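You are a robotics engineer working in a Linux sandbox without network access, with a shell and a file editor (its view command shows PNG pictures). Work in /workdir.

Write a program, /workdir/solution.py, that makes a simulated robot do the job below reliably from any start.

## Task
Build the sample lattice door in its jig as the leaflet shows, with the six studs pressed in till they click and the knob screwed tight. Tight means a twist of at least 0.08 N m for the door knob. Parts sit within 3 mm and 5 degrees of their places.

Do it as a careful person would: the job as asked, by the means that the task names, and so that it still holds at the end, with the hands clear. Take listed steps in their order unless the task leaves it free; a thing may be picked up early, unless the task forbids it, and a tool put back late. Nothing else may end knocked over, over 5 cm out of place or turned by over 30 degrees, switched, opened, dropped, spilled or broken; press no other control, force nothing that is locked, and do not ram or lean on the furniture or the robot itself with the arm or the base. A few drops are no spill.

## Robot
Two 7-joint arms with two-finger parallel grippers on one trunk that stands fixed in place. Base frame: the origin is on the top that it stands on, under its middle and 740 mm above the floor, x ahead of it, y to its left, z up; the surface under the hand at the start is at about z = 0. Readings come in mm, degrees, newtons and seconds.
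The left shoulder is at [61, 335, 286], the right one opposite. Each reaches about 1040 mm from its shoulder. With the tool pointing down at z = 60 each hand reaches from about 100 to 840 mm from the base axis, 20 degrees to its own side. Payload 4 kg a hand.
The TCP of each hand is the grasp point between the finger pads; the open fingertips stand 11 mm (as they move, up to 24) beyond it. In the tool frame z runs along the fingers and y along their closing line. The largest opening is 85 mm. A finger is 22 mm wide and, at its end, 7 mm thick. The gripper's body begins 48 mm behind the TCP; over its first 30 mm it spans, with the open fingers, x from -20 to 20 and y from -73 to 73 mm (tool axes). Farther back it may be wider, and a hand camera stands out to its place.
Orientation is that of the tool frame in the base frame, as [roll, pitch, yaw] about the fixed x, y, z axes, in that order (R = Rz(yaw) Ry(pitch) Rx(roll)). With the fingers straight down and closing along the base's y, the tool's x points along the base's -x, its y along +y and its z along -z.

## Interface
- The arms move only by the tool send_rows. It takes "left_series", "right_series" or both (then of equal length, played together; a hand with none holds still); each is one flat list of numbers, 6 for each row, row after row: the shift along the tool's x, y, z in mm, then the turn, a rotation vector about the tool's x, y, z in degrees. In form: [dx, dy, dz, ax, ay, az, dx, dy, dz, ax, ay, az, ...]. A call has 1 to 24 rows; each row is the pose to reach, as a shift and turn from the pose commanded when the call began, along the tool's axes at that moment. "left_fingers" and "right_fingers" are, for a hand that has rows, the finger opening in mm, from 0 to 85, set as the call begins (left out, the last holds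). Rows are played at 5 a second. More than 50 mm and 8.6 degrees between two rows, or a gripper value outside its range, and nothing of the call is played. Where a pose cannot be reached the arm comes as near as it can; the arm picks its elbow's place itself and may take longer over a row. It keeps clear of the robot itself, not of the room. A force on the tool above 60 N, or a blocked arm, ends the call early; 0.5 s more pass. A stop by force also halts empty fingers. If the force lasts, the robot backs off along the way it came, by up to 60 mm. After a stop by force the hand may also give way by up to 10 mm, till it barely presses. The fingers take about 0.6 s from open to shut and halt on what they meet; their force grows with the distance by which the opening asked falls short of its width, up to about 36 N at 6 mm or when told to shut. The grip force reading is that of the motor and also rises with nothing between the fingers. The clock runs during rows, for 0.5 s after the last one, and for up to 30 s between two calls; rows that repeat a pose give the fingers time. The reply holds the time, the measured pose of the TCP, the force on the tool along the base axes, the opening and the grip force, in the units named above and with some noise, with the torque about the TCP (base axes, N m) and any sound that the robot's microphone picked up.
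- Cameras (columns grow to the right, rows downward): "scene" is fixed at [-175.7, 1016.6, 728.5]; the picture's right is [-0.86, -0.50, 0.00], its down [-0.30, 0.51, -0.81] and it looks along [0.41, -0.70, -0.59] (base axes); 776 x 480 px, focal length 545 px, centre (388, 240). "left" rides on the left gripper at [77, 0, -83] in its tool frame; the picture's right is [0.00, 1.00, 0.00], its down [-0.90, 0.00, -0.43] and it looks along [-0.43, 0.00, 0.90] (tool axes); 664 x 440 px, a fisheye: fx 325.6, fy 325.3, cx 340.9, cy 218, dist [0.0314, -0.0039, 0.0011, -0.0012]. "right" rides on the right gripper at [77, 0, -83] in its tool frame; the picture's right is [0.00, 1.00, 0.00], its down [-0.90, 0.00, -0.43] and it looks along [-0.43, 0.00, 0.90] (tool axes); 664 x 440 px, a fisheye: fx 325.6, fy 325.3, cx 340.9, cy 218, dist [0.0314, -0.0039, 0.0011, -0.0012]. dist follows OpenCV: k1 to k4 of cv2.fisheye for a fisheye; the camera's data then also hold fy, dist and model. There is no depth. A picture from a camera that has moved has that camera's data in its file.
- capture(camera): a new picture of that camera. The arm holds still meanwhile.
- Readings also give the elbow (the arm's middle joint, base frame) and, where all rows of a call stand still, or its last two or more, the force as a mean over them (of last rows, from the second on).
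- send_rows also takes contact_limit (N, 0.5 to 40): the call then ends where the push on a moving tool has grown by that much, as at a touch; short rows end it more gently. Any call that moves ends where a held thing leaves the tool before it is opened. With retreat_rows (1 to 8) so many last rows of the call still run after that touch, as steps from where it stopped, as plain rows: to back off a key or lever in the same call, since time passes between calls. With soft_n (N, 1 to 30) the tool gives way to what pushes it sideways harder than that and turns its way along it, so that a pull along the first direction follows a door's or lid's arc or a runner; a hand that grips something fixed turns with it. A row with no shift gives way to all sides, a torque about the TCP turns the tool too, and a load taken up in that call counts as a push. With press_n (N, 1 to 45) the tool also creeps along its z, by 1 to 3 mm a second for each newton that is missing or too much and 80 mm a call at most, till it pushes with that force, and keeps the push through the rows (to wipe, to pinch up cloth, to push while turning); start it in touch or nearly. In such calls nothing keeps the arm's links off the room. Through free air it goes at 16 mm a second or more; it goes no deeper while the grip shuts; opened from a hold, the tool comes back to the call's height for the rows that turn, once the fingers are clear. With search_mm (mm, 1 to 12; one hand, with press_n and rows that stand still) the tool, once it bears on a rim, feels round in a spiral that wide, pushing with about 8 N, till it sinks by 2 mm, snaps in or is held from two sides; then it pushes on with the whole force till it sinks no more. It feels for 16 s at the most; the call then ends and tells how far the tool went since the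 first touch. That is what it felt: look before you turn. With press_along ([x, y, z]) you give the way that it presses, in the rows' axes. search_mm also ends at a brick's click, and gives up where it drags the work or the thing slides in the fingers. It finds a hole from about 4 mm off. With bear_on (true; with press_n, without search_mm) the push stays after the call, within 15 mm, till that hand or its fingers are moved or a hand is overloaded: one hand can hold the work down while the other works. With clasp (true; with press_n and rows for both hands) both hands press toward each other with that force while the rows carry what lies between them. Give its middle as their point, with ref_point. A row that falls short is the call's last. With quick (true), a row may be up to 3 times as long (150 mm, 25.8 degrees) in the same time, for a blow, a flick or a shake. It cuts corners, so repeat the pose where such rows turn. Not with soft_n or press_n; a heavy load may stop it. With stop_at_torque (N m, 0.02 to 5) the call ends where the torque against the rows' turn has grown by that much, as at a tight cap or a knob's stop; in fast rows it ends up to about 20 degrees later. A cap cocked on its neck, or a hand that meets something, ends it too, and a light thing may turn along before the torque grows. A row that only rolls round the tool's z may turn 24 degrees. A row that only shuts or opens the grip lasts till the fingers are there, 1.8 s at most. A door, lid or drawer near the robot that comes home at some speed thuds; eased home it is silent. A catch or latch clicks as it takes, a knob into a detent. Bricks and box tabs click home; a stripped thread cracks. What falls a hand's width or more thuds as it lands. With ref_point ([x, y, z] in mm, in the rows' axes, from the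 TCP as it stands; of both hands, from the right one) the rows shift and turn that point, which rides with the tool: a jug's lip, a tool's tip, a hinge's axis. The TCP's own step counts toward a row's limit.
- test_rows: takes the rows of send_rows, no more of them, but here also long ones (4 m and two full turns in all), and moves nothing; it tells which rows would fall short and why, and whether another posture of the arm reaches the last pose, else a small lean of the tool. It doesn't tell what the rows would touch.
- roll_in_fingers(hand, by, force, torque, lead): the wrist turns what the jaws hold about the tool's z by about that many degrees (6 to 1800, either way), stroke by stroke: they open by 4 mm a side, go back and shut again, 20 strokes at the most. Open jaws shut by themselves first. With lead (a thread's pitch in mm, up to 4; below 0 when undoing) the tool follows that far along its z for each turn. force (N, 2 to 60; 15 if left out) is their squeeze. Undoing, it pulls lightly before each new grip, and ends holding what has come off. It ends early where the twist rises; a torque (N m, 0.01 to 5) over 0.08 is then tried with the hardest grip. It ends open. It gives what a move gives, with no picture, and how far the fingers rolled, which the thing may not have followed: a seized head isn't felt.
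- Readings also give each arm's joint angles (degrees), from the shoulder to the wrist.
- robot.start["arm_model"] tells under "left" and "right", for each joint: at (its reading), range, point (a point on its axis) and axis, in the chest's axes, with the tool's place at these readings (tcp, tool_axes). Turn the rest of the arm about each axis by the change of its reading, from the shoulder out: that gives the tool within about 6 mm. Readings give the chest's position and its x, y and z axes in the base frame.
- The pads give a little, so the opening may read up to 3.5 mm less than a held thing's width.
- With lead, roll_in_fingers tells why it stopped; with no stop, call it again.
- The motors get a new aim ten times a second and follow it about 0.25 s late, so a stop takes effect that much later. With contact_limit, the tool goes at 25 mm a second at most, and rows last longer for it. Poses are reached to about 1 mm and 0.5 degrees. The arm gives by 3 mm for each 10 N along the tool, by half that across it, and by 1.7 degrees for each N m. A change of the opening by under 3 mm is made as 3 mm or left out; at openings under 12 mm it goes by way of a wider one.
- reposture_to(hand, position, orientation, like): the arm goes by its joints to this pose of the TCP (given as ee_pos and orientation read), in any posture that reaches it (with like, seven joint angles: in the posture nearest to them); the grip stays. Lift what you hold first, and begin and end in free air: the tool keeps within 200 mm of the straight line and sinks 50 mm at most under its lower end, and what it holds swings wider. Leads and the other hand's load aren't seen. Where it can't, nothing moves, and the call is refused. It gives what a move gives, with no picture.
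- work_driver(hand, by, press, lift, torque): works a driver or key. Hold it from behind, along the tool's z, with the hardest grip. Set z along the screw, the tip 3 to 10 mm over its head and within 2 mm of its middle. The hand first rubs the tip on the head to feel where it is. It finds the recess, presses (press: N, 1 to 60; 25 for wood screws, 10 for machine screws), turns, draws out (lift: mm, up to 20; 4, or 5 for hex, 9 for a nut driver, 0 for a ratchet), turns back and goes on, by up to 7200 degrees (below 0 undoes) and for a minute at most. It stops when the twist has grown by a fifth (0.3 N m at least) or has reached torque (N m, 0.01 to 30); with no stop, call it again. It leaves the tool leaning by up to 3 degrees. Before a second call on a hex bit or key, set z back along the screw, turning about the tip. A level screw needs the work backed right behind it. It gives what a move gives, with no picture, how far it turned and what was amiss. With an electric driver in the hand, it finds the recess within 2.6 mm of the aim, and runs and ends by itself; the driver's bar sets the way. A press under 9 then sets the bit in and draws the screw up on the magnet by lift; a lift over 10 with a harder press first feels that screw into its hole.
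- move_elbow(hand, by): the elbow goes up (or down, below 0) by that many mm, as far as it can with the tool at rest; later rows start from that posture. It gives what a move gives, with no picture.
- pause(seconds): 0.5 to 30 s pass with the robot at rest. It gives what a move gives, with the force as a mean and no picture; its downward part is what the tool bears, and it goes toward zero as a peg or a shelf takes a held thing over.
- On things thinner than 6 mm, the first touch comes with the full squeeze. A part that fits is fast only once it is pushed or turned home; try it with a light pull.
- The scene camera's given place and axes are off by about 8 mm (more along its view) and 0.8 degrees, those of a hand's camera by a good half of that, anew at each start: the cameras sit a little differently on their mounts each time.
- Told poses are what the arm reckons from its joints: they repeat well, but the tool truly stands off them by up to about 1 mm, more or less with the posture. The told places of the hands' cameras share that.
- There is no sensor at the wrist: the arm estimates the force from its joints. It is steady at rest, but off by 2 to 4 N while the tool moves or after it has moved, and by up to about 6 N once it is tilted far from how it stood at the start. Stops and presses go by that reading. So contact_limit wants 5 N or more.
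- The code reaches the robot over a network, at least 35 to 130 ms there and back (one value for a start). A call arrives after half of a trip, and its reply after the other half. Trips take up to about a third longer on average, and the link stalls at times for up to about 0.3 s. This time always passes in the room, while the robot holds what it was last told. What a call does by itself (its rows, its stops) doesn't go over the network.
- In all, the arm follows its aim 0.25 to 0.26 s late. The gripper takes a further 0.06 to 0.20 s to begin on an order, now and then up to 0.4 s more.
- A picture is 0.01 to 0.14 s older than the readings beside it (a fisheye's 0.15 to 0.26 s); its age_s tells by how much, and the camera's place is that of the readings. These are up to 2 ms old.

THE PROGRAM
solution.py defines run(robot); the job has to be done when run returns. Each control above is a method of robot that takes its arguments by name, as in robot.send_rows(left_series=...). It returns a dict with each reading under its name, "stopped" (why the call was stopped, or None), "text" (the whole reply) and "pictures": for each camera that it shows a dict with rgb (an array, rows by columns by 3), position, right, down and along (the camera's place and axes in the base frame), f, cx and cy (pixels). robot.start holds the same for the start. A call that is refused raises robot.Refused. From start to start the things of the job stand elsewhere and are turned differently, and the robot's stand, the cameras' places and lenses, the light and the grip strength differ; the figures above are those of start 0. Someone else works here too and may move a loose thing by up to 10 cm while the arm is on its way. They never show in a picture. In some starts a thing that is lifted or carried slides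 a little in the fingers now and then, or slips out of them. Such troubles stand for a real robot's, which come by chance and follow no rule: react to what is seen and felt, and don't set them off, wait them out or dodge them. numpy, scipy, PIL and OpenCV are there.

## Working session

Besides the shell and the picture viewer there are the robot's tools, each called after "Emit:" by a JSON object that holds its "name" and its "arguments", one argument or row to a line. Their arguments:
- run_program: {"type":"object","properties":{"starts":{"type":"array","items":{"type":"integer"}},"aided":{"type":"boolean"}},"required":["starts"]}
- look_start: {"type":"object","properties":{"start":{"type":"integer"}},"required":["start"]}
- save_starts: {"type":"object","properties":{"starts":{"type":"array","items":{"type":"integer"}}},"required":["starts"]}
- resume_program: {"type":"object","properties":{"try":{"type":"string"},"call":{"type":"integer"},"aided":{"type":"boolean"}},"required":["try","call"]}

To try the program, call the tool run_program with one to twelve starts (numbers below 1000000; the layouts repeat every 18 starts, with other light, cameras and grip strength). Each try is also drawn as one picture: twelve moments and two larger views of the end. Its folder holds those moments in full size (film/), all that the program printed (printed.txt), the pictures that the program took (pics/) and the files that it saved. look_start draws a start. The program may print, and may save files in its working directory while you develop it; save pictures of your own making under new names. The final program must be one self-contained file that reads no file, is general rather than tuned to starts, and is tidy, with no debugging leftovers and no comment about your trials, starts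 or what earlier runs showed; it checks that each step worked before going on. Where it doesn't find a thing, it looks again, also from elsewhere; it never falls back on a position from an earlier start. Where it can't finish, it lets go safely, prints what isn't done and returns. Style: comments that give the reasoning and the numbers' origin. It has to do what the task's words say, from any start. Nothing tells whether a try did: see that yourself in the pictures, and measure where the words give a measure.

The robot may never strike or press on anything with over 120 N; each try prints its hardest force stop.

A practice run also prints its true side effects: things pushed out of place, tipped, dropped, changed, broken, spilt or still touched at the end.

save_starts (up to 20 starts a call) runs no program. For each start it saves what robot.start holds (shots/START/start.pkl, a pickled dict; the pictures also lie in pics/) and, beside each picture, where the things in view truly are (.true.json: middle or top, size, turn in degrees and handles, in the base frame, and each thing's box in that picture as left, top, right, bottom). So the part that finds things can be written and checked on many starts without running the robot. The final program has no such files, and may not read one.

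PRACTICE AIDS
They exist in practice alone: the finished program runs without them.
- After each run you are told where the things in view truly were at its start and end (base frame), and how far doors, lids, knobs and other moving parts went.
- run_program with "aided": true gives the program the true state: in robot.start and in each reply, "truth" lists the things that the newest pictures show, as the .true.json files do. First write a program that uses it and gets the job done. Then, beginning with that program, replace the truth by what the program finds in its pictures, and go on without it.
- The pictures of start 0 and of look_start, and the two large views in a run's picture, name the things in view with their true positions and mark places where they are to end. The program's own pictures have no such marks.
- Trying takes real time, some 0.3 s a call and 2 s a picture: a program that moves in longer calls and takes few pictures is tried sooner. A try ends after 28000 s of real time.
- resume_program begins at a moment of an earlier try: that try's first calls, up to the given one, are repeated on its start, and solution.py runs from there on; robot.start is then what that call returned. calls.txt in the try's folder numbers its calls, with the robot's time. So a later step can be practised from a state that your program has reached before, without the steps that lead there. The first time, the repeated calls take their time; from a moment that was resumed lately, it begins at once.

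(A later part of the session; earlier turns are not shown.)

View /workdir/pics/a.png

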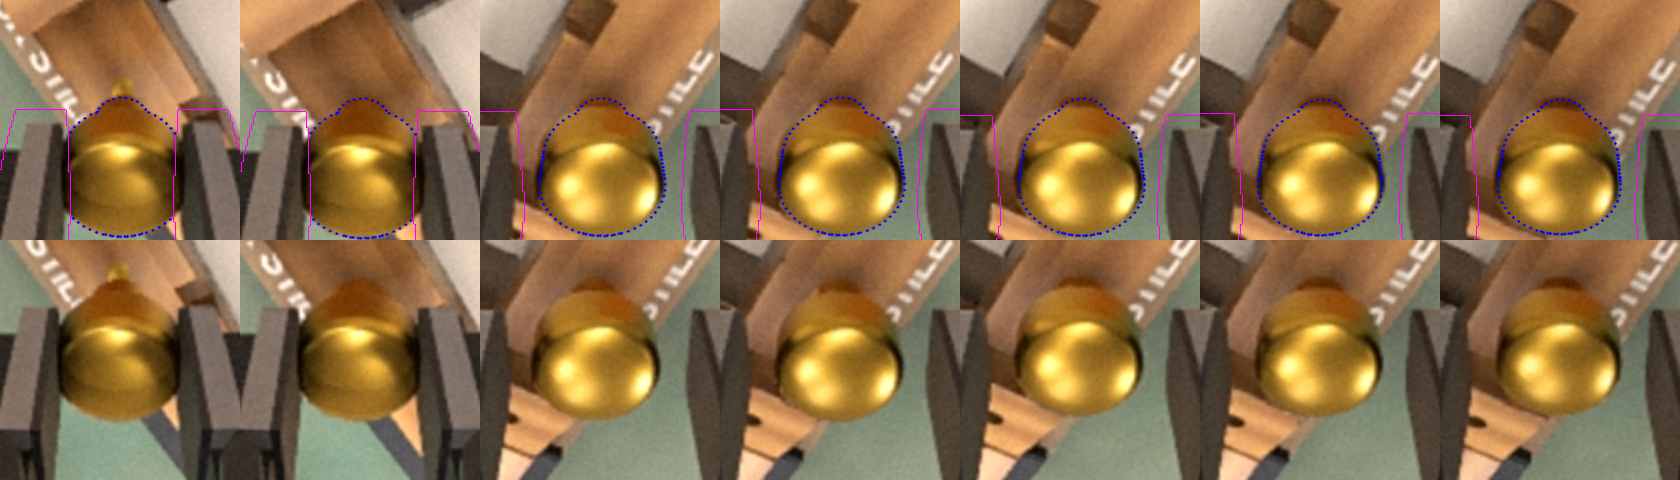

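```bash
cd /workdir; ls; ls src dev runs; wc -l src/* dev/*.py; cat src/a_geometry.py src/b_shapes.py
```

```text
dev
lay.py
pics
runs
shots
solution.py
src
start0
dev:
all.pk
base0.py
base1.py
ex1.py
ex2.py
ex3.py
ex4.py
ex5.py
jig.pk
jig2.pk
kin0.py
lib.py
m1.py
m2.py
m3.py
meas.py
t1.py
t2.py
t3.py
t4.py
t5.py
vis0.py
x1.py
x2.py
x3.py
x4.py
xb.py

runs:
002_start16
003_start16
004_start16
005_start16
006_start16
007_start0
007_start15
007_start17
007_start5
008_start16
009_start16
010_start16
011_start16

src:
a_geometry.py
b_shapes.py
c_sight.py
   91 src/a_geometry.py
  180 src/b_shapes.py
  237 src/c_sight.py
   36 dev/base0.py
   40 dev/base1.py
   11 dev/ex1.py
   14 dev/ex2.py
   38 dev/ex3.py
   22 dev/ex4.py
   29 dev/ex5.py
   29 dev/kin0.py
   23 dev/lib.py
   31 dev/m1.py
   11 dev/m2.py
   70 dev/m3.py
   88 dev/meas.py
    7 dev/t1.py
   16 dev/t2.py
   21 dev/t3.py
   34 dev/t4.py
   11 dev/t5.py
   35 dev/vis0.py
   16 dev/x1.py
   36 dev/x2.py
   39 dev/x3.py
   46 dev/x4.py
  100 dev/xb.py
 1311 total
import functools
import itertools
import math

import cv2
import numpy as np
from scipy.spatial.transform import Rotation

HANDS = ("left", "right")


# ---------------------------------------------------------------------------
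# Poses: 4x4 matrices, in mm and degrees
# ---------------------------------------------------------------------------

def at(x=0.0, y=0.0, z=0.0):
    pose = np.eye(4)
    pose[:3, 3] = x, y, z
    return pose


def about(axis, degrees):
    c, s = math.cos(math.radians(degrees)), math.sin(math.radians(degrees))
    i, j = (axis + 1) % 3, (axis + 2) % 3
    pose = np.eye(4)
    pose[i, i], pose[i, j], pose[j, i], pose[j, j] = c, -s, s, c
    return pose


def rx(degrees):
    return about(0, degrees)


def ry(degrees):
    return about(1, degrees)


def rz(degrees):
    return about(2, degrees)


def flat(x, y, yaw, z=0.0):
    return at(x, y, z) @ rz(yaw)


def raised(pose, height):
    return at(z=height) @ pose


def yaw_of(pose):
    return math.degrees(math.atan2(pose[1, 0], pose[0, 0]))


def inverse(pose):
    back = np.eye(4)
    back[:3, :3] = pose[:3, :3].T
    back[:3, 3] = -pose[:3, :3].T @ pose[:3, 3]
    return back


def apply(pose, points):
    return np.asarray(points, float) @ pose[:3, :3].T + pose[:3, 3]


def step_between(start, end):
    """Shift and rotation vector from one pose to another, in the first one's axes."""
    change = inverse(start) @ end
    return np.r_[change[:3, 3], Rotation.from_matrix(change[:3, :3]).as_rotvec(degrees=True)]


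def stepped(pose, step):
    change = at(*step[:3])
    change[:3, :3] = Rotation.from_rotvec(step[3:], degrees=True).as_matrix()
    return pose @ change


def length(vectors):
    return np.linalg.norm(vectors, axis=-1)


def unit(vectors):
    return vectors / np.maximum(length(vectors), 1e-9)[..., None]


def grid_of(*axes):
    """All combinations of the given values, one to a row."""
    return np.stack(np.meshgrid(*axes, indexing="ij"), -1).reshape(-1, len(axes)).astype(float)


DOWN = rx(180)  # fingers down, the camera's side of the hand toward +x


# ---------------------------------------------------------------------------
# Shapes of the things
# ---------------------------------------------------------------------------

class Blocks:
    """A union of boxes (x0, x1, y0, y1, z0, z1), with round holes (x, y, z) in its top faces."""

    def __init__(self, boxes, holes=(), pitch=2.5):
        self.boxes = np.sort(np.array(boxes, float).reshape(-1, 3, 2), axis=2)
        self.holes = np.array(holes, float).reshape(-1, 3)
        axes, points, tangents = np.eye(3), [], []
        for box, axis, side_i, side_j in itertools.product(self.boxes, range(3), (0, 1), (0, 1)):
            i, j = (axis + 1) % 3, (axis + 2) % 3
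            span = box[axis, 1] - box[axis, 0] - 2
            count = max(1, int(span / pitch))
            edge = np.zeros((count, 3))
            edge[:, axis] = box[axis, 0] + 1 + (np.arange(count) + 0.5) / count * span
            edge[:, i], edge[:, j] = box[i, side_i], box[j, side_j]
            # A real edge has material in one of the four quarters round it, or in three.
            filled = sum(self.contains(edge + 0.2 * (a * axes[i] + b * axes[j])).astype(int)
                         for a in (-1, 1) for b in (-1, 1))
            points += list(edge[filled % 2 == 1])
            tangents += [axes[axis]] * int((filled % 2).sum())
        for hole, angle in itertools.product(self.holes, np.arange(12) * math.pi / 6):
            points.append(hole + HOLE_RADIUS * np.array([math.cos(angle), math.sin(angle), 0]))
            tangents.append([-math.sin(angle), math.cos(angle), 0])
        points, first = np.unique(np.round(points, 2), axis=0, return_index=True)
        self.points, self.tangents = points, np.array(tangents)[first]

    def contains(self, points):
        points = points[:, None]
        return ((points > self.boxes[..., 0]) & (points < self.boxes[..., 1])).all(2).any(1)

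    def outline(self, eye):
        seen = ~self.hides(self.points, eye)
        return self.points[seen], self.tangents[seen]

    def hides(self, points, eye, margin=-0.05):
        way = unit(eye - points)[:, None]
        way = np.where(np.abs(way) < 1e-9, 1e-9, way)
        near = (self.boxes[..., 0] - margin - points[:, None]) / way
        far = (self.boxes[..., 1] + margin - points[:, None]) / way
        enter, leave = np.minimum(near, far).max(2), np.maximum(near, far).min(2)
        return ((leave > enter) & (leave > 0)).any(1)


class Turned:
    """A solid of revolution about z, given by its profile (radius, z) from the bottom up."""

    def __init__(self, profile):
        self.profile = np.array(profile, float)
        self.boxes = np.array([[[-r, r], [-r, r], [z0, z1]] for r, z0, z1 in
                               ((max(a[0], b[0]), a[1], b[1]) for a, b in zip(profile, profile[1:])) if z1 > z0])

    def contains(self, points, margin=0.0):
        radii, heights = self.profile.T
        limit = np.interp(points[..., 2], heights + 1e-6 * np.arange(len(heights)), radii)
        return ((np.hypot(points[..., 0], points[..., 1]) < limit + margin)
                & (points[..., 2] > heights[0] - margin) & (points[..., 2] < heights[-1] + margin))

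    def outline(self, eye):
        """The silhouette: where the line of sight grazes a flank or a rim."""
        bearing, distance = math.atan2(eye[1], eye[0]), max(math.hypot(eye[0], eye[1]), 1e-6)
        points, tangents = [], []
        for start, end in zip(self.profile, self.profile[1:]):
            along = unit(end - start)
            cosine = (start[0] - along[0] / (along[1] + 1e-9) * (start[1] - eye[2])) / distance
            if abs(cosine) < 1:
                count = max(1, int(length(end - start) / 1.2))
                for k, side in itertools.product(range(count), (-1, 1)):
                    r, z = start + (end - start) * (k + 0.5) / count
                    angle = bearing + side * math.acos(cosine)
                    points.append((r * math.cos(angle), r * math.sin(angle), z))
                    tangents.append((along[0] * math.cos(angle), along[0] * math.sin(angle), along[1]))
        for r, z in self.profile[self.profile[:, 0] > 0]:
            for angle in np.linspace(0, 2 * math.pi, int(4 * r) + 4, endpoint=False):
                points.append((r * math.cos(angle), r * math.sin(angle), z))
                tangents.append((-math.sin(angle), math.cos(angle), 0))
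        points, tangents = np.array(points), np.array(tangents)
        sight = points[:, None] + unit(eye - points)[:, None] * np.arange(-30, 30, 0.4)[:, None]
        grazing = ~self.contains(sight, -0.08).any(1)
        points, tangents, sight = points[grazing], tangents[grazing], sight[grazing]
        # All tangents get the same sense round the silhouette, so that inside and outside are known.
        beside = 0.6 * unit(np.cross(eye - points, tangents))[:, None]
        wrong = self.contains(sight + beside).sum(1) < self.contains(sight - beside).sum(1)
        return points, np.where(wrong[:, None], -tangents, tangents)

    def hides(self, points, eye, margin=-0.05):
        way = unit(eye - points)
        nearest = ((np.array([0, 0, self.profile[:, 1].mean()]) - points) * way).sum(1)
        reach = np.maximum(nearest[:, None] + np.arange(-20, 20, 1.0), 0)
        return self.contains(points[:, None] + way[:, None] * reach[..., None], margin).any(1)


def between(start, end, centres, width):
    """The stretches that remain of start..end when notches of that width are cut out."""
    ends = [start] + [centre + side * width / 2 for centre in centres for side in (-1, 1)] + [end]
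    return list(zip(ends[::2], ends[1::2]))


# All sizes below were measured on the parts with the hand cameras.  The door's frame has its origin
# in the middle of the jig, x toward the head rail and y toward the hinge stile.  Each part's frame
# lies in the middle of its underside, with x along its length.
HOLE_RADIUS = 2.7
BOARD_TOP = 12.0
LAP_FLOOR = 10.0  # laps, pockets and ledges all lie at half the frame's thickness
FRAME_TOP = 20.0
STILE_Y = 71.0
RAIL_X = (-156.0, -45.0, 156.0)  # kick, lock and head rail
BAR_Y = (-20.0, 20.0)
BAR_X = (12.25, 55.5, 98.75)
PANEL_X, LATTICE_X = -100.5, 55.5
PIN_X, PIN_Y, PIN_TOP = -6.0, -2.8, 31.0


def jig_shape():
    boxes = [(-190, 190, -100, 100, 0, BOARD_TOP),
             (-128, -73, -56.7, 56.7, 11, 16), (-15, 126.2, -56.7, 56.7, 11, 16)]  # the white pads
    for s in (-1, 1):  # the fences
        boxes += [(s * 170.3, s * 185, -82.5, 82.5, 11, 15),
                  (-130.5, -69.5, s * 85.3, s * 99.5, 11, 15), (29.5, 90.5, s * 85.3, s * 99.5, 11, 15)]
    return Blocks(boxes, pitch=4)


def stile_shape(inner):
    """inner: the side (+1 or -1 along y) that has the pockets for the short bars."""
    boxes = [(-170, 170, -14, 14, 0, LAP_FLOOR), (-141.7, -59.4, -14, 14, 1, FRAME_TOP),
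             (-30.5, 141.7, -14 * inner, 7.2 * inner, 1, FRAME_TOP)]
    boxes += [(a, b, -14, 14, 1, FRAME_TOP) for a, b in between(-30.5, 141.7, BAR_X, 10.8)]
    if inner > 0:
        boxes.append((PIN_X - 2, PIN_X + 2, PIN_Y - 2, PIN_Y + 2, 1, PIN_TOP))
    return Blocks(boxes, [(x, 0, LAP_FLOOR) for x in RAIL_X])


def rail_shape(right_side, left_side):
    """Each long side (-y, +y) is "plain" or takes the "muntin" (with the panels' ledge) or the "bars"."""
    boxes = [(-56.8, 56.8, -14, 14, 0, LAP_FLOOR), (-85, 85, -7.2, 7.2, LAP_FLOOR, FRAME_TOP)]
    for s, kind in ((-1, right_side), (1, left_side)):
        centres, width = {"plain": ((), 0), "muntin": ((0,), 16.4), "bars": (BAR_Y, 10.8)}[kind]
        boxes += [(a, b, 0, s * 14, LAP_FLOOR, FRAME_TOP) for a, b in between(-85, 85, centres, width)]
        if kind == "muntin":
            boxes.append((-56.8, 56.8, 0, s * 19, 0, LAP_FLOOR))
    return Blocks(boxes, [(s * STILE_Y, 0, FRAME_TOP) for s in (-1, 1)])


JIG = jig_shape()
SHAPES = {
    "hinge stile": stile_shape(-1),
    "lock stile": stile_shape(1),
    "kick rail": rail_shape("muntin", "plain"),
    "lock rail": rail_shape("bars", "muntin"),
    "head rail": rail_shape("plain", "bars"),
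    "muntin": Blocks([(-47.7, 47.7, -8, 8, 0, 12)]),
    "panel": Blocks([(-41, 41, -24, 24, 0, 6), (-31.8, 31.8, -14.8, 14.8, 1, 17)]),
    "long bar": Blocks([(-93, 93, -5, 5, 0, 5.6)] + [
        (a, b, -5, 5, 1, 12) for a, b in between(-93, 93, (-43.25, 0, 43.25), 11.2)], pitch=2),
    "short bar": Blocks([(-63.6, 63.6, -5, 5, 5.6, 12)] + [
        (a, b, -5, 5, 0, 11) for a, b in between(-63.6, 63.6, BAR_Y, 11)], pitch=2),
    # The stud's frame lies under its head, the knob's under its neck, both with z up as fitted.
    "stud": Turned([(0, -16.2), (1.4, -16.2), (2.8, -13.5), (2.8, 0), (6.8, 0), (6.8, 7), (6, 9.8), (3.5, 11.5), (0, 12)]),
    "knob": Turned([(0, 0), (6, 0), (6, 14.5), (12, 14.5), (12, 24.5), (10, 26.8), (5.5, 28.5), (0, 29)]),
}


def fingertip(opening):
    """How far the fingertips stand beyond the TCP: they swing forward as they close (found by touch)."""
    return float(np.interp(opening, (0, 14, 28, 45, 65, 85), (24.8, 25.0, 24.4, 22.6, 18.6, 11.7)))


def hand_boxes(opening):
    """The finger on the +y side and its linkage, as boxes in the tool frame."""
    y, tip = opening / 2, fingertip(opening)
    return np.array([(-11, 11, y, y + 7, tip - 38, tip),
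                     (-8, 8, y + 6, y + 14, tip - 38, tip - 20),
                     (-14, 14, y, y + 24, tip - 56, tip - 37),
                     (-20, 20, y + 2, y + 14, -60, tip - 40),
                     (-14, 14, y + 12, 62 + y / 4, -70, tip - 56),
                     (-38, 38, 0, 40, -100, -72)])
```

```bash
cd /workdir; cat src/c_sight.py; cat dev/lib.py
```

```text
# ---------------------------------------------------------------------------
# Pictures, and fitting shapes to the edges in them
# ---------------------------------------------------------------------------

CAMERA_IN_TOOL = at(77, 0, -83) @ ry(-25.5) @ rz(90)  # as the task gives it


class Frame:
    """A pose that a fit may correct.  spread: how far off it may be, along and about its own axes."""

    def __init__(self, pose, spread=(0,) * 6):
        self.pose, self.spread = pose, np.array(spread, float)


class Thing(Frame):
    def __init__(self, kind, pose, spread=(0,) * 6):
        super().__init__(pose, spread)
        self.kind = kind
        self.shape = JIG if kind == "jig" else SHAPES[kind]

    def hides(self, points, eye, margin):
        back = inverse(self.pose)
        return self.shape.hides(apply(back, points), apply(back, eye), margin)


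class Picture:
    def __init__(self, data, mount, opening=None):
        """mount: the Frame that corrects the camera's told place.  opening: that of its hand."""
        self.rgb = np.asarray(data["rgb"], np.uint8)
        self.focal = np.array([data["f"], data.get("fy") or data["f"]], float)
        self.centre = np.array([data["cx"], data["cy"]], float)
        self.distortion = data.get("dist")
        self.told = at(*data["position"])
        u, _, vt = np.linalg.svd(np.array([data["right"], data["down"], data["along"]], float).T)
        self.told[:3, :3] = u @ vt
        self.mount = mount
        # The arm stands off its told pose by up to 1 mm, differently in each posture.
        self.slack = Frame(np.eye(4), (0.4, 0.4, 0.4, 0.08, 0.08, 0.08))
        self.usable = np.ones(self.rgb.shape[:2], np.uint8)
        if opening is not None:
            self.mask_hand(opening)

    @property
    def pose(self):
        return self.told @ self.slack.pose @ self.mount.pose

    @property
    def eye(self):
        return self.pose[:3, 3]

    def project(self, points, pose=None):
        x, y, z = np.moveaxis(apply(inverse(self.pose if pose is None else pose), points), -1, 0)
        if self.distortion is None:
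            scale = 1 / np.maximum(z, 1e-3)
        else:
            radius = np.hypot(x, y) + 1e-9
            angle = np.minimum(np.arctan2(radius, z), 1.5)
            scale = angle * np.polyval([*self.distortion[3::-1], 1], angle * angle) / radius
        return self.centre + self.focal * np.stack([x * scale, y * scale], -1)

    def mask_hand(self, opening):
        """Strike out the picture's rim, the lens's dark corners and the hand's own fingers."""
        rows, columns = np.indices(self.usable.shape)
        self.usable[np.hypot(columns - self.centre[0], rows - self.centre[1]) > 335] = 0
        self.usable[:4] = self.usable[-4:] = self.usable[:, :4] = self.usable[:, -4:] = 0
        for side, box in itertools.product((-1, 1), hand_boxes(opening)):
            corners = grid_of(*(np.linspace(low, high, 4) for low, high in box.reshape(3, 2))) * (1, side, 1)
            pixels = self.project(corners, CAMERA_IN_TOOL @ self.mount.pose)
            cv2.fillConvexPoly(self.usable, cv2.convexHull(np.round(pixels).astype(np.int32)), 0)
        self.usable = cv2.erode(self.usable, np.ones((7, 7), np.uint8))

    def sample(self, image, pixels, interpolation=cv2.INTER_LINEAR):
        """The image's values at a two-dimensional array of pixels."""
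        pixels = np.clip(pixels, -9, 3000).astype(np.float32)
        return cv2.remap(image, pixels[..., 0], pixels[..., 1], interpolation)

    def slopes(self):
        """Per pixel the colour gradient's tensor (xx, xy, yy) and the gradient of yellowness."""
        image = cv2.GaussianBlur(self.rgb.astype(np.float32), (0, 0), 0.7)
        image = np.dstack([image, 200 * yellowness(image)])
        dx, dy = (cv2.Sobel(image, cv2.CV_32F, *order) / 8 for order in ((1, 0), (0, 1)))
        products = [(a[..., :3] * b[..., :3]).sum(2) for a, b in ((dx, dx), (dx, dy), (dy, dy))]
        return np.dstack(products) * self.usable[..., None], np.dstack([dx[..., 3], dy[..., 3]]) * self.usable[..., None]

    def shows(self, pixels):
        inside = ((pixels >= 0) & (pixels <= np.array(self.usable.shape[::-1]) - 1)).all(-1)
        index = np.round(pixels * inside[..., None]).astype(int)
        return inside & (self.usable[index[..., 1], index[..., 0]] > 0)


def yellowness(colours):
    """0 for grey and about so for the bench, 0.4 for the light wood, 0.8 for brass."""
    return 1 - 3 * (colours[..., 2] + 4) / (colours.sum(-1) + 12)


class Edges:
    """The edges that a thing should show in a picture, and the contrast found across each of them."""

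    PITCH = 0.5  # pixels between the samples across an edge

    def __init__(self, picture, thing, others):
        self.picture, self.thing = picture, thing
        eye = picture.eye
        local, tangents = thing.shape.outline(apply(inverse(thing.pose), eye))
        points = apply(thing.pose, local)
        pixels = picture.project(points)
        along = picture.project(points + tangents @ thing.pose[:3, :3].T) - pixels
        # Under half a pixel to the millimetre an edge is too far off, or seen too much end on.
        keep = picture.shows(pixels) & (length(along) > 0.5)
        for other in others:
            if other is not thing and keep.any():
                keep[keep] = ~other.hides(points[keep], eye, -0.6)
        self.local, self.points, self.pixels = local[keep], points[keep], pixels[keep]
        self.along = unit(along[keep])
        self.across = self.along[:, ::-1] * (1, -1)
        self.count = len(self.local)
        if self.count:
            # How far each sample moves across its edge for a millimetre along each base axis.
            self.gradient = np.stack([((picture.project(self.points + axis) - self.pixels) * self.across).sum(1)
                                      for axis in np.eye(3)], 1)

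    def support(self, pixels, chosen=slice(None)):
        """0 to 1 for each sample: how clearly the picture has an edge of that direction at those pixels."""
        x, y = self.across[chosen].T
        if isinstance(self.thing.shape, Turned):
            dx, dy = np.moveaxis(self.picture.sample(self.picture.slopes[1], pixels), -1, 0)
            across, along = np.maximum(dx * x + dy * y, 0), np.abs(dx * y - dy * x)
        else:
            xx, xy, yy = np.moveaxis(self.picture.sample(self.picture.slopes[0], pixels), -1, 0)
            square = np.maximum(xx * x * x + 2 * xy * x * y + yy * y * y, 0)
            across, along = np.sqrt(square), np.sqrt(np.maximum(xx + yy - square, 0))
        clear = np.maximum(across - along, 0)
        return clear / (clear + 8)

    def contrast(self, offsets):
        picture = self.picture
        wider = offsets[0] - 0.75 + self.PITCH * np.arange(len(offsets) + 3)
        line = self.pixels[:, None] + self.across[:, None] * wider[:, None]
        image = picture.rgb.astype(np.float32)
        colours = sum(picture.sample(image, line + k * self.along[:, None], cv2.INTER_CUBIC)
                      for k in (-1.5, 0, 1.5)) / 3
        if isinstance(self.thing.shape, Turned):
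            # Highlights make strong edges inside a brass thing; its lack of blue marks the true outline.
            change = np.maximum(colours[:, :-3, 2] - colours[:, 3:, 2], 0) * 1.5
        else:
            change = length(colours[:, 3:] - colours[:, :-3])
        shown = picture.shows(line)
        return change / 1.5 * shown[:, 3:] * shown[:, :-3]

    def jacobian(self, pose):
        """Pixels across the edge for each mm and degree by which the thing moves in this frame."""
        turning = np.cross(self.points - pose[:3, 3], self.gradient) * math.pi / 180
        return np.hstack([self.gradient @ pose[:3, :3], turning @ pose[:3, :3]])

    def found(self, reach):
        """For each sample the offset of the edge that the picture shows, and how much to trust it."""
        offsets = np.arange(-reach, reach + 0.1, self.PITCH)
        c = self.contrast(offsets)
        peaks = (c[:, 1:-1] >= c[:, 2:]) & (c[:, 1:-1] > c[:, :-2])
        merit = peaks * c[:, 1:-1] * np.exp(-(offsets[1:-1] / reach) ** 2)
        best, rows = merit.argmax(1) + 1, np.arange(self.count)
        before, peak, after = c[rows, best - 1], c[rows, best], c[rows, best + 1]
        offset = offsets[best] + self.PITCH / 2 * (before - after) / np.minimum(before - 2 * peak + after, -1e-6)
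        # Two parallel edges within the blur of each other can't be told apart.
        apart = self.pixels[:, None] - self.pixels
        gap = np.abs((apart * self.across[:, None]).sum(2))
        crowded = ((gap > 0.8) & (gap < 3) & (np.abs((apart * self.along[:, None]).sum(2)) < 4)
                   & (np.abs(self.along @ self.along.T) > 0.9)).any(1)
        trust = np.clip((peak - 4) / 10, 0, 1) * (merit.max(1) > 0) * np.where(crowded, 0.1, 1)
        return np.clip(offset, -reach, reach), trust


def edges_of(pictures, things, others):
    sets = (Edges(picture, thing, others) for picture in pictures for thing in things)
    return [edges for edges in sets if edges.count >= 4]


def search(pictures, thing, others, ranges):
    """Try a grid of poses within the ranges (along and about the thing's axes) and take the best."""
    sets = edges_of(pictures, [thing], others)
    if not sets:
        return
    # Grid steps of about two pixels, which is the width of an edge; coarser if that is too many.
    speed = np.max([np.percentile(np.abs(edges.jacobian(thing.pose)), 90, axis=0) for edges in sets], 0)
    counts = np.abs(ranges) * speed / 2
    while np.prod(2 * np.ceil(counts) + 1) > 6000:
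        counts *= 0.9
    steps = grid_of(*(np.linspace(-r, r, 2 * n + 1) if n else [0] for r, n in zip(ranges, np.ceil(counts).astype(int))))
    turns = Rotation.from_rotvec(steps[:, 3:], degrees=True).as_matrix()
    score = np.zeros(len(steps))
    for edges in sets:
        chosen = slice(None, None, 1 + edges.count // 160)
        moved = np.einsum("hij,nj->hni", turns, edges.local[chosen]) + steps[:, None, :3]
        pixels = edges.picture.project(moved, inverse(thing.pose) @ edges.picture.pose)
        score += edges.support(pixels, chosen).sum(1) * chosen.step
    far = length(steps / np.maximum(ranges, 1e-6))
    thing.pose = stepped(thing.pose, steps[np.argmax(score * (1 - 0.03 * far))])


def support(pictures, thing, others):
    """The mean support of the thing's edges where it is believed to be, and the number of samples."""
    values = [edges.support(edges.pixels + edges.across * np.array([-0.7, 0, 0.7])[:, None, None]).max(0)
              for edges in edges_of(pictures, [thing], others)]
    values = np.concatenate(values + [np.zeros(0)])
    return (float(values.mean()) if len(values) else 0.0), len(values)


def refine(pictures, things, others=(), reaches=(4, 3, 2, 2), mounts=()):
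    """Robust least squares over the things' poses and, if mounts are given, the cameras' too."""
    frames = list(things) + list(mounts) + ([picture.slack for picture in pictures] if mounts else [])
    column = {id(frame): 6 * i for i, frame in enumerate(frames)}
    stiffness = 1 / np.maximum(np.concatenate([frame.spread for frame in frames]), 1e-5) ** 2
    moved = np.zeros(len(stiffness))
    for reach in reaches:
        blocks = []
        for edges in edges_of(pictures, things, others):
            parts = [(edges.thing, edges.jacobian(edges.thing.pose))]
            if mounts:
                camera = -edges.jacobian(edges.picture.pose)
                parts += [(edges.picture.mount, camera), (edges.picture.slack, camera)]
            index = np.concatenate([column[id(frame)] + np.arange(6) for frame, _ in parts])
            blocks.append((index, np.hstack([part for _, part in parts]), *edges.found(reach)))
        step = np.zeros(len(stiffness))
        for _ in range(6):
            normal, pull = np.diag(stiffness), -stiffness * moved
            for index, jacobian, offset, trust in blocks:
                # Neighbouring samples share their errors, so each counts as if good to 1.5 pixels only.
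                weight = trust / (1 + ((offset - jacobian @ step[index]) / (reach / 4)) ** 2) / 1.5 ** 2
                normal[np.ix_(index, index)] += (jacobian.T * weight) @ jacobian
                pull[index] += jacobian.T @ (weight * offset)
            step = np.linalg.solve(normal, pull)
        moved += step
        for frame in frames:
            frame.pose = stepped(frame.pose, step[column[id(frame)]:][:6])

import sys,glob,json,pickle,time
import numpy as np, cv2
np.set_printoptions(precision=2,suppress=True,linewidth=190)
_src=''.join(open(f).read() for f in sorted(glob.glob('/workdir/src/[a-z]_*.py')))
open('/tmp/sol.py','w').write(_src); sys.path.insert(0,'/tmp')
from sol import *
import sol
def data(f):
    c=json.load(open(f.replace('.png','.json'))); c['rgb']=cv2.imread(f)[:,:,::-1].copy(); return c
def save(n,im): cv2.imwrite('/workdir/pics/'+n,np.clip(im,0,255).astype(np.uint8)[:,:,::-1])
def draw(p,things,sc=2,others=None,mask=True):
    im=cv2.resize(p.rgb,None,fx=sc,fy=sc,interpolation=cv2.INTER_CUBIC)
    if mask:
        cs,_=cv2.findContours(cv2.resize(p.usable,None,fx=sc,fy=sc,interpolation=cv2.INTER_NEAREST),cv2.RETR_LIST,cv2.CHAIN_APPROX_SIMPLE); cv2.drawContours(im,cs,-1,(255,0,255),1)
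    for t in things:
        e=Edges(p,t,things if others is None else others)
        for u in e.pixels: cv2.circle(im,(int(((u[0]+.5)*sc-.5)*4),int(((u[1]+.5)*sc-.5)*4)),3,(0,0,255),-1,cv2.LINE_AA,2)
    return im
def crop(p,t,half=45,sc=3,others=()):
    u=p.project(t.pose[:3,3]); im=cv2.copyMakeBorder(draw(p,[t],sc,others),*[half*sc]*4,cv2.BORDER_CONSTANT)
    x,y=np.clip(u,0,np.array(p.rgb.shape[1::-1])-1).astype(int)*sc; return im[y:y+2*half*sc,x:x+2*half*sc]
def tile(ims,n):
    ims=list(ims); ims+=[np.zeros_like(ims[0])]*(-len(ims)%n); return np.vstack([np.hstack(ims[i:i+n]) for i in range(0,len(ims),n)])
```

```bash
cd /workdir; cat dev/xb.py; cat dev/t4.py
```

```text
import math, pickle
import numpy as np, cv2
from scipy.spatial.transform import Rotation
np.set_printoptions(precision=1,suppress=True,linewidth=200)
HANDS=('left','right')
def rot(axis,deg):
    c,s=math.cos(math.radians(deg)),math.sin(math.radians(deg)); i,j=(axis+1)%3,(axis+2)%3
    T=np.eye(4); T[i,i]=T[j,j]=c; T[j,i]=s; T[i,j]=-s; return T
def rx(a): return rot(0,a)
def ry(a): return rot(1,a)
def rz(a): return rot(2,a)
def at(x=0.,y=0.,z=0.):
    T=np.eye(4); T[:3,3]=x,y,z; return T
inv=np.linalg.inv
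DOWN=rx(180)
def turn_of(T): return np.degrees(Rotation.from_matrix(T[:3,:3]).as_rotvec())
def step_of(A,B):
    D=inv(A)@B; return np.r_[D[:3,3],turn_of(D)]
def from_step(v):
    T=at(*v[:3]); T[:3,:3]=Rotation.from_rotvec(np.radians(v[3:])).as_matrix(); return T
SH={'left':np.array([60,330,285.8]),'right':np.array([60,-330,285.8])}
SG={'left':np.array([-1,1,1,1,1,1,1.]),'right':np.array([1,1,-1,1,-1,1,-1.])}
L1,L2,L3=420.8,314.3,309.5
def ik(h,T):
    W=T[:3,3]-L3*T[:3,2]-SH[h]; c=(W@W-L1*L1-L2*L2)/(2*L1*L2)
    if abs(c)>1: return None
    q4=math.acos(c); q1=math.atan2(W[1],W[0]); q2=math.atan2(math.hypot(W[0],W[1]),W[2])-math.atan2(L2*math.sin(q4),L1+L2*c)
    q1,q2,q4=np.degrees([q1,q2,q4]); M=(rz(q1)@ry(q2+q4)).T@T@rz(180)
    return np.array([q1,q2,0,q4,math.degrees(math.atan2(M[1,2],M[0,2])),math.degrees(math.acos(np.clip(M[2,2],-1,1))),math.degrees(math.atan2(M[2,1],-M[2,0]))])
def fk(h,q): return at(*SH[h])@rz(q[0])@ry(q[1])@at(z=L1)@rz(q[2])@ry(q[3])@at(z=L2)@rz(q[4])@ry(q[5])@rz(q[6]+180)@at(z=L3)
def polar(h,T):
    W=T[:3,3]-L3*T[:3,2]-SH[h]; az=math.degrees(math.atan2(W[1],W[0])); M=rz(-az)@T; u=M[:3,2]
    lean=np.array([u[1],-u[0],0]); lean*=math.degrees(math.acos(np.clip(-u[2],-1,1)))/max(np.linalg.norm(lean),1e-9)
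    N=from_step(np.r_[0,0,0,-lean])@M
    return np.array([az,math.hypot(W[0],W[1]),T[2,3],lean[0],lean[1],math.degrees(math.atan2(N[1,0],N[0,0]))])
def unpolar(h,v):
    T=at(*SH[h][:2])@rz(v[0])@at(v[1])@from_step(np.r_[0,0,0,v[3],v[4],0])@rz(v[5])@DOWN@at(z=L3); T[2,3]=v[2]; return T
LOG=open('log.txt','w')
def log(*a): print(*a,file=LOG,flush=True)
class Arms:
    def __init__(s,robot):
        s.r=robot; s.now=robot.start; s.aim={h:s.told(h) for h in HANDS}
    def told(s,h):
        T=at(*s.now[h+'_ee_pos']); T[:3,:3]=Rotation.from_euler('xyz',s.now[h+'_orientation'],degrees=True).as_matrix(); return T
    def play(s,h,poses,fingers=None,**kw):
        for i in range(0,len(poses),24):
            ch=poses[i:i+24]; a={h+'_series':[float(v) for T in ch for v in step_of(s.aim[h],T)]}
            if fingers is not None: a[h+'_fingers']=float(fingers)
            s.now=s.r.send_rows(**a,**kw); s.aim[h]=ch[-1]
            if s.now['stopped'] or 'press_n' in kw or 'soft_n' in kw: s.aim[h]=s.told(h); break
        return s.now
    def line(s,h,T,step=48.,turn=8.4,hold=0,**kw):
        v=step_of(s.aim[h],T); n=max(1,math.ceil(max(np.linalg.norm(v[:3])/step,np.linalg.norm(v[3:])/turn)))
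        return s.play(h,[s.aim[h]@from_step(v*(i+1)/n) for i in range(n)]+[T]*hold,**kw)
    def swing(s,h,T,hold=1,**kw):
        q0,q1=polar(h,s.aim[h]),polar(h,T)
        for n in range(1,200):
            P=[unpolar(h,q0+(q1-q0)*i/n) for i in range(n+1)]
            V=np.array([step_of(a,b) for a,b in zip(P,P[1:])])
            if np.linalg.norm(V[:,:3],axis=1).max()<48 and np.linalg.norm(V[:,3:],axis=1).max()<8.4: break
        return s.play(h,P[1:]+[T]*hold,**kw)
    def grip(s,h,w): return s.play(h,[s.aim[h]],w)
    def show(s,h,tag='',ref=None):
        L=s.now; T=s.told(h); C=s.aim[h] if ref is None else ref
        t=[l[:400] for l in L['text'].split('\n') if not l.startswith(('clock','left_','right_','chest','left joints','right joints','stops so far','stopped in row'))]
        log(tag,L['clock'],'d',T[:3,3]-C[:3,3],turn_of(T@inv(C)).round(2).tolist(),'F',L[h+'_force'],'M',L[h+'_moment'],'w',L[h+'_grip_width'],L[h+'_grasp_force'],'STOP' if L['stopped'] else '',t or '')
def flat(x,y,yaw,z=0): return at(x,y,z)@rz(yaw)
JIG=flat(325.55,19.9,-89.96,12)
POSE={'hs':(485.8,210,-89.99),'ls':(486.31,-151.79,-88.02),'kick':(444.96,506.22,86.39),'lock':(308.51,316.19,-84.32),'head':(305.32,259.87,-89.95),'lb':(370.16,-286.04,-90.05),'sb1':(252.34,-253.87,84.38),'sb2':(183.16,-215.58,-89.85),'sb3':(146.15,-86.39,-35.05),'p1':(297.64,-349.38,4.31),'p2':(336.88,-461.88,-70.67),'mu':(170.9,311.84,-99.79)}
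def up(T,z): return at(z=z)@T
def pick(b,h,name,G,w,H=70):
    T=flat(*POSE[name])@G
    b.line(h,up(b.aim[h],max(0,110-b.aim[h][2,3])))
    b.swing(h,up(T,H),fingers=w+12); b.line(h,up(T,25)); b.line(h,T,step=8,hold=1); b.show(h,name+' at',T)
    b.grip(h,0); b.show(h,'shut',T); b.line(h,up(T,H),step=25); b.show(h,'lift'); log(b.now[h+'_joint angles'])
LIM=np.array([175,126,175,145,175,117,175.])
def ik2(h,T,q3=0.):
    W=T[:3,3]-L3*T[:3,2]-SH[h]; c=(W@W-L1*L1-L2*L2)/(2*L1*L2)
    if abs(c)>1: return []
    q4=math.acos(c); t=math.radians(q3); v=np.array([L2*math.sin(q4)*math.cos(t),L2*math.sin(q4)*math.sin(t),L1+L2*c]); r2=W[0]**2+W[1]**2-v[1]**2
    if r2<0: return []
    q1=math.atan2(W[1],W[0])-math.atan2(v[1],math.sqrt(r2)); q2=math.atan2(math.sqrt(r2),W[2])-math.atan2(v[0],v[2]); q1,q2,q4=np.degrees([q1,q2,q4])
    M=(rz(q1)@ry(q2)@rz(q3)@ry(q4)).T@T@rz(180)
    return [np.array([q1,q2,q3,q4,math.degrees(math.atan2(f*M[1,2],f*M[0,2])),f*math.degrees(math.acos(np.clip(M[2,2],-1,1))),math.degrees(math.atan2(f*M[2,1],-f*M[2,0]))]) for f in (1,-1)]
def margin(q): return (LIM-np.abs(q)).min()
def joints(b,h): return np.array(b.now[h+'_joint angles'])*SG[h]
def jswing(b,h,T,q1,hold=1,**kw):
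    q0=joints(b,h); e0=step_of(fk(h,q0),b.aim[h]); e1=step_of(fk(h,q1),T)
    for n in range(1,200):
        P=[fk(h,q0+(q1-q0)*i/n)@from_step(e0+(e1-e0)*i/n) for i in range(n+1)]
        for i,p in enumerate(P): p[2,3]=max(p[2,3],P[0][2,3]+(T[2,3]-P[0][2,3])*i/n)
        V=np.array([step_of(a,b) for a,b in zip(P,P[1:])])
        if np.linalg.norm(V[:,:3],axis=1).max()<48 and np.linalg.norm(V[:,3:],axis=1).max()<8.4 and np.abs(q1-q0).max()/n<12: break
    k=1+n//24; r=b.r.test_rows(**{h+'_series':[float(v) for p in P[::-1][::k][::-1] for v in step_of(b.aim[h],p)]})
    t=b.now['clock']; b.play(h,P[1:]+[T]*hold,**kw)
    log('jswing',n,round(b.now['clock']-t,1),q0,'->',q1,'got',joints(b,h),r['text'][:200])
def settle(b,h,T):
    for k in range(3):
        if np.linalg.norm(b.told(h)[:3,3]-T[:3,3])<.7: return
        b.aim[h]=b.told(h); b.line(h,T,hold=1)
import re
exec(open('xb.py').read().replace("open('log.txt','w')",'None'))
D=[]
for i,l in enumerate([l for l in open('../runs/010_start16/log.txt') if l.startswith('jswing')]):
    v=[np.array(m.split(),float) for m in re.findall(r'\[([^\]]*)\]',l)]; D.append(('right' if i<2 else 'left',*v[:3]))
def chain(h,q):
    T=at(*SH[h]); A=[];O=[]
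    for i in range(7):
        ax=1 if i%2 else 2; A.append(T[:3,ax].copy()); O.append(T[:3,3].copy()); T=T@rot(ax,q[i]+180*(i==6))@at(z=(0,L1,0,L2,0,0,L3)[i])
    return T,np.array(A),np.array(O)
def follow(h,q,P,w=np.ones(7),k=0,rest=None):
    for G in P:
        for it in range(2):
            T,A,O=chain(h,q); J=np.vstack([np.cross(A,T[:3,3]-O).T/1000,A.T])
            e=np.r_[(G[:3,3]-T[:3,3])/1000,np.radians(turn_of(G@inv(T)))]
            Jw=J*w; dq=w*(Jw.T@np.linalg.solve(Jw@Jw.T+1e-6*np.eye(6),e)); q=q+np.degrees(dq)
    return q
for h,q0,q1,got in D:
    P=[fk(h,q0+(q1-q0)*i/40) for i in range(41)]
    for i,p in enumerate(P): p[2,3]=max(p[2,3],P[0][2,3]+(P[-1][2,3]-P[0][2,3])*i/40)
    print(got,follow(h,q0,P))
from lib import data,Picture,Frame,stepped
import json
d,cal,per,O=pickle.load(open('all.pk','rb'))
T=[np.array(json.loads(l)) for l in open('../runs/010_start16/log.txt') if l.startswith('[[')]
ims=[]
for f,t,ax in zip(('225','227','229'),T,(0,1,1)):
    p=Picture(data('../runs/010_start16/pics/%s_right.png'%f),Frame(stepped(np.eye(4),cal['right'])))
    u,v=np.meshgrid(np.arange(-110,110,.4),np.arange(-230,40,.4)); L=np.zeros(u.shape+(3,)); L[...,ax]=u; L[...,2]=v
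    im=p.sample(p.rgb,p.project(L@t[:3,:3].T+t[:3,3]),cv2.INTER_CUBIC); im=(255*(im/255.)**.6).astype(np.uint8)
    for a in range(-100,101,20): cv2.line(im,(int((a+110)/.4),0),(int((a+110)/.4),675),(255,0,0) if a==0 else (0,200,255),1)
    for a in range(-220,40,20): cv2.line(im,(0,int((a+230)/.4)),(550,int((a+230)/.4)),(255,0,0) if a==0 else (0,200,255),1)
    ims.append(im)
cv2.imwrite('../pics/a.png',np.hstack(ims)[:,:,::-1])
```

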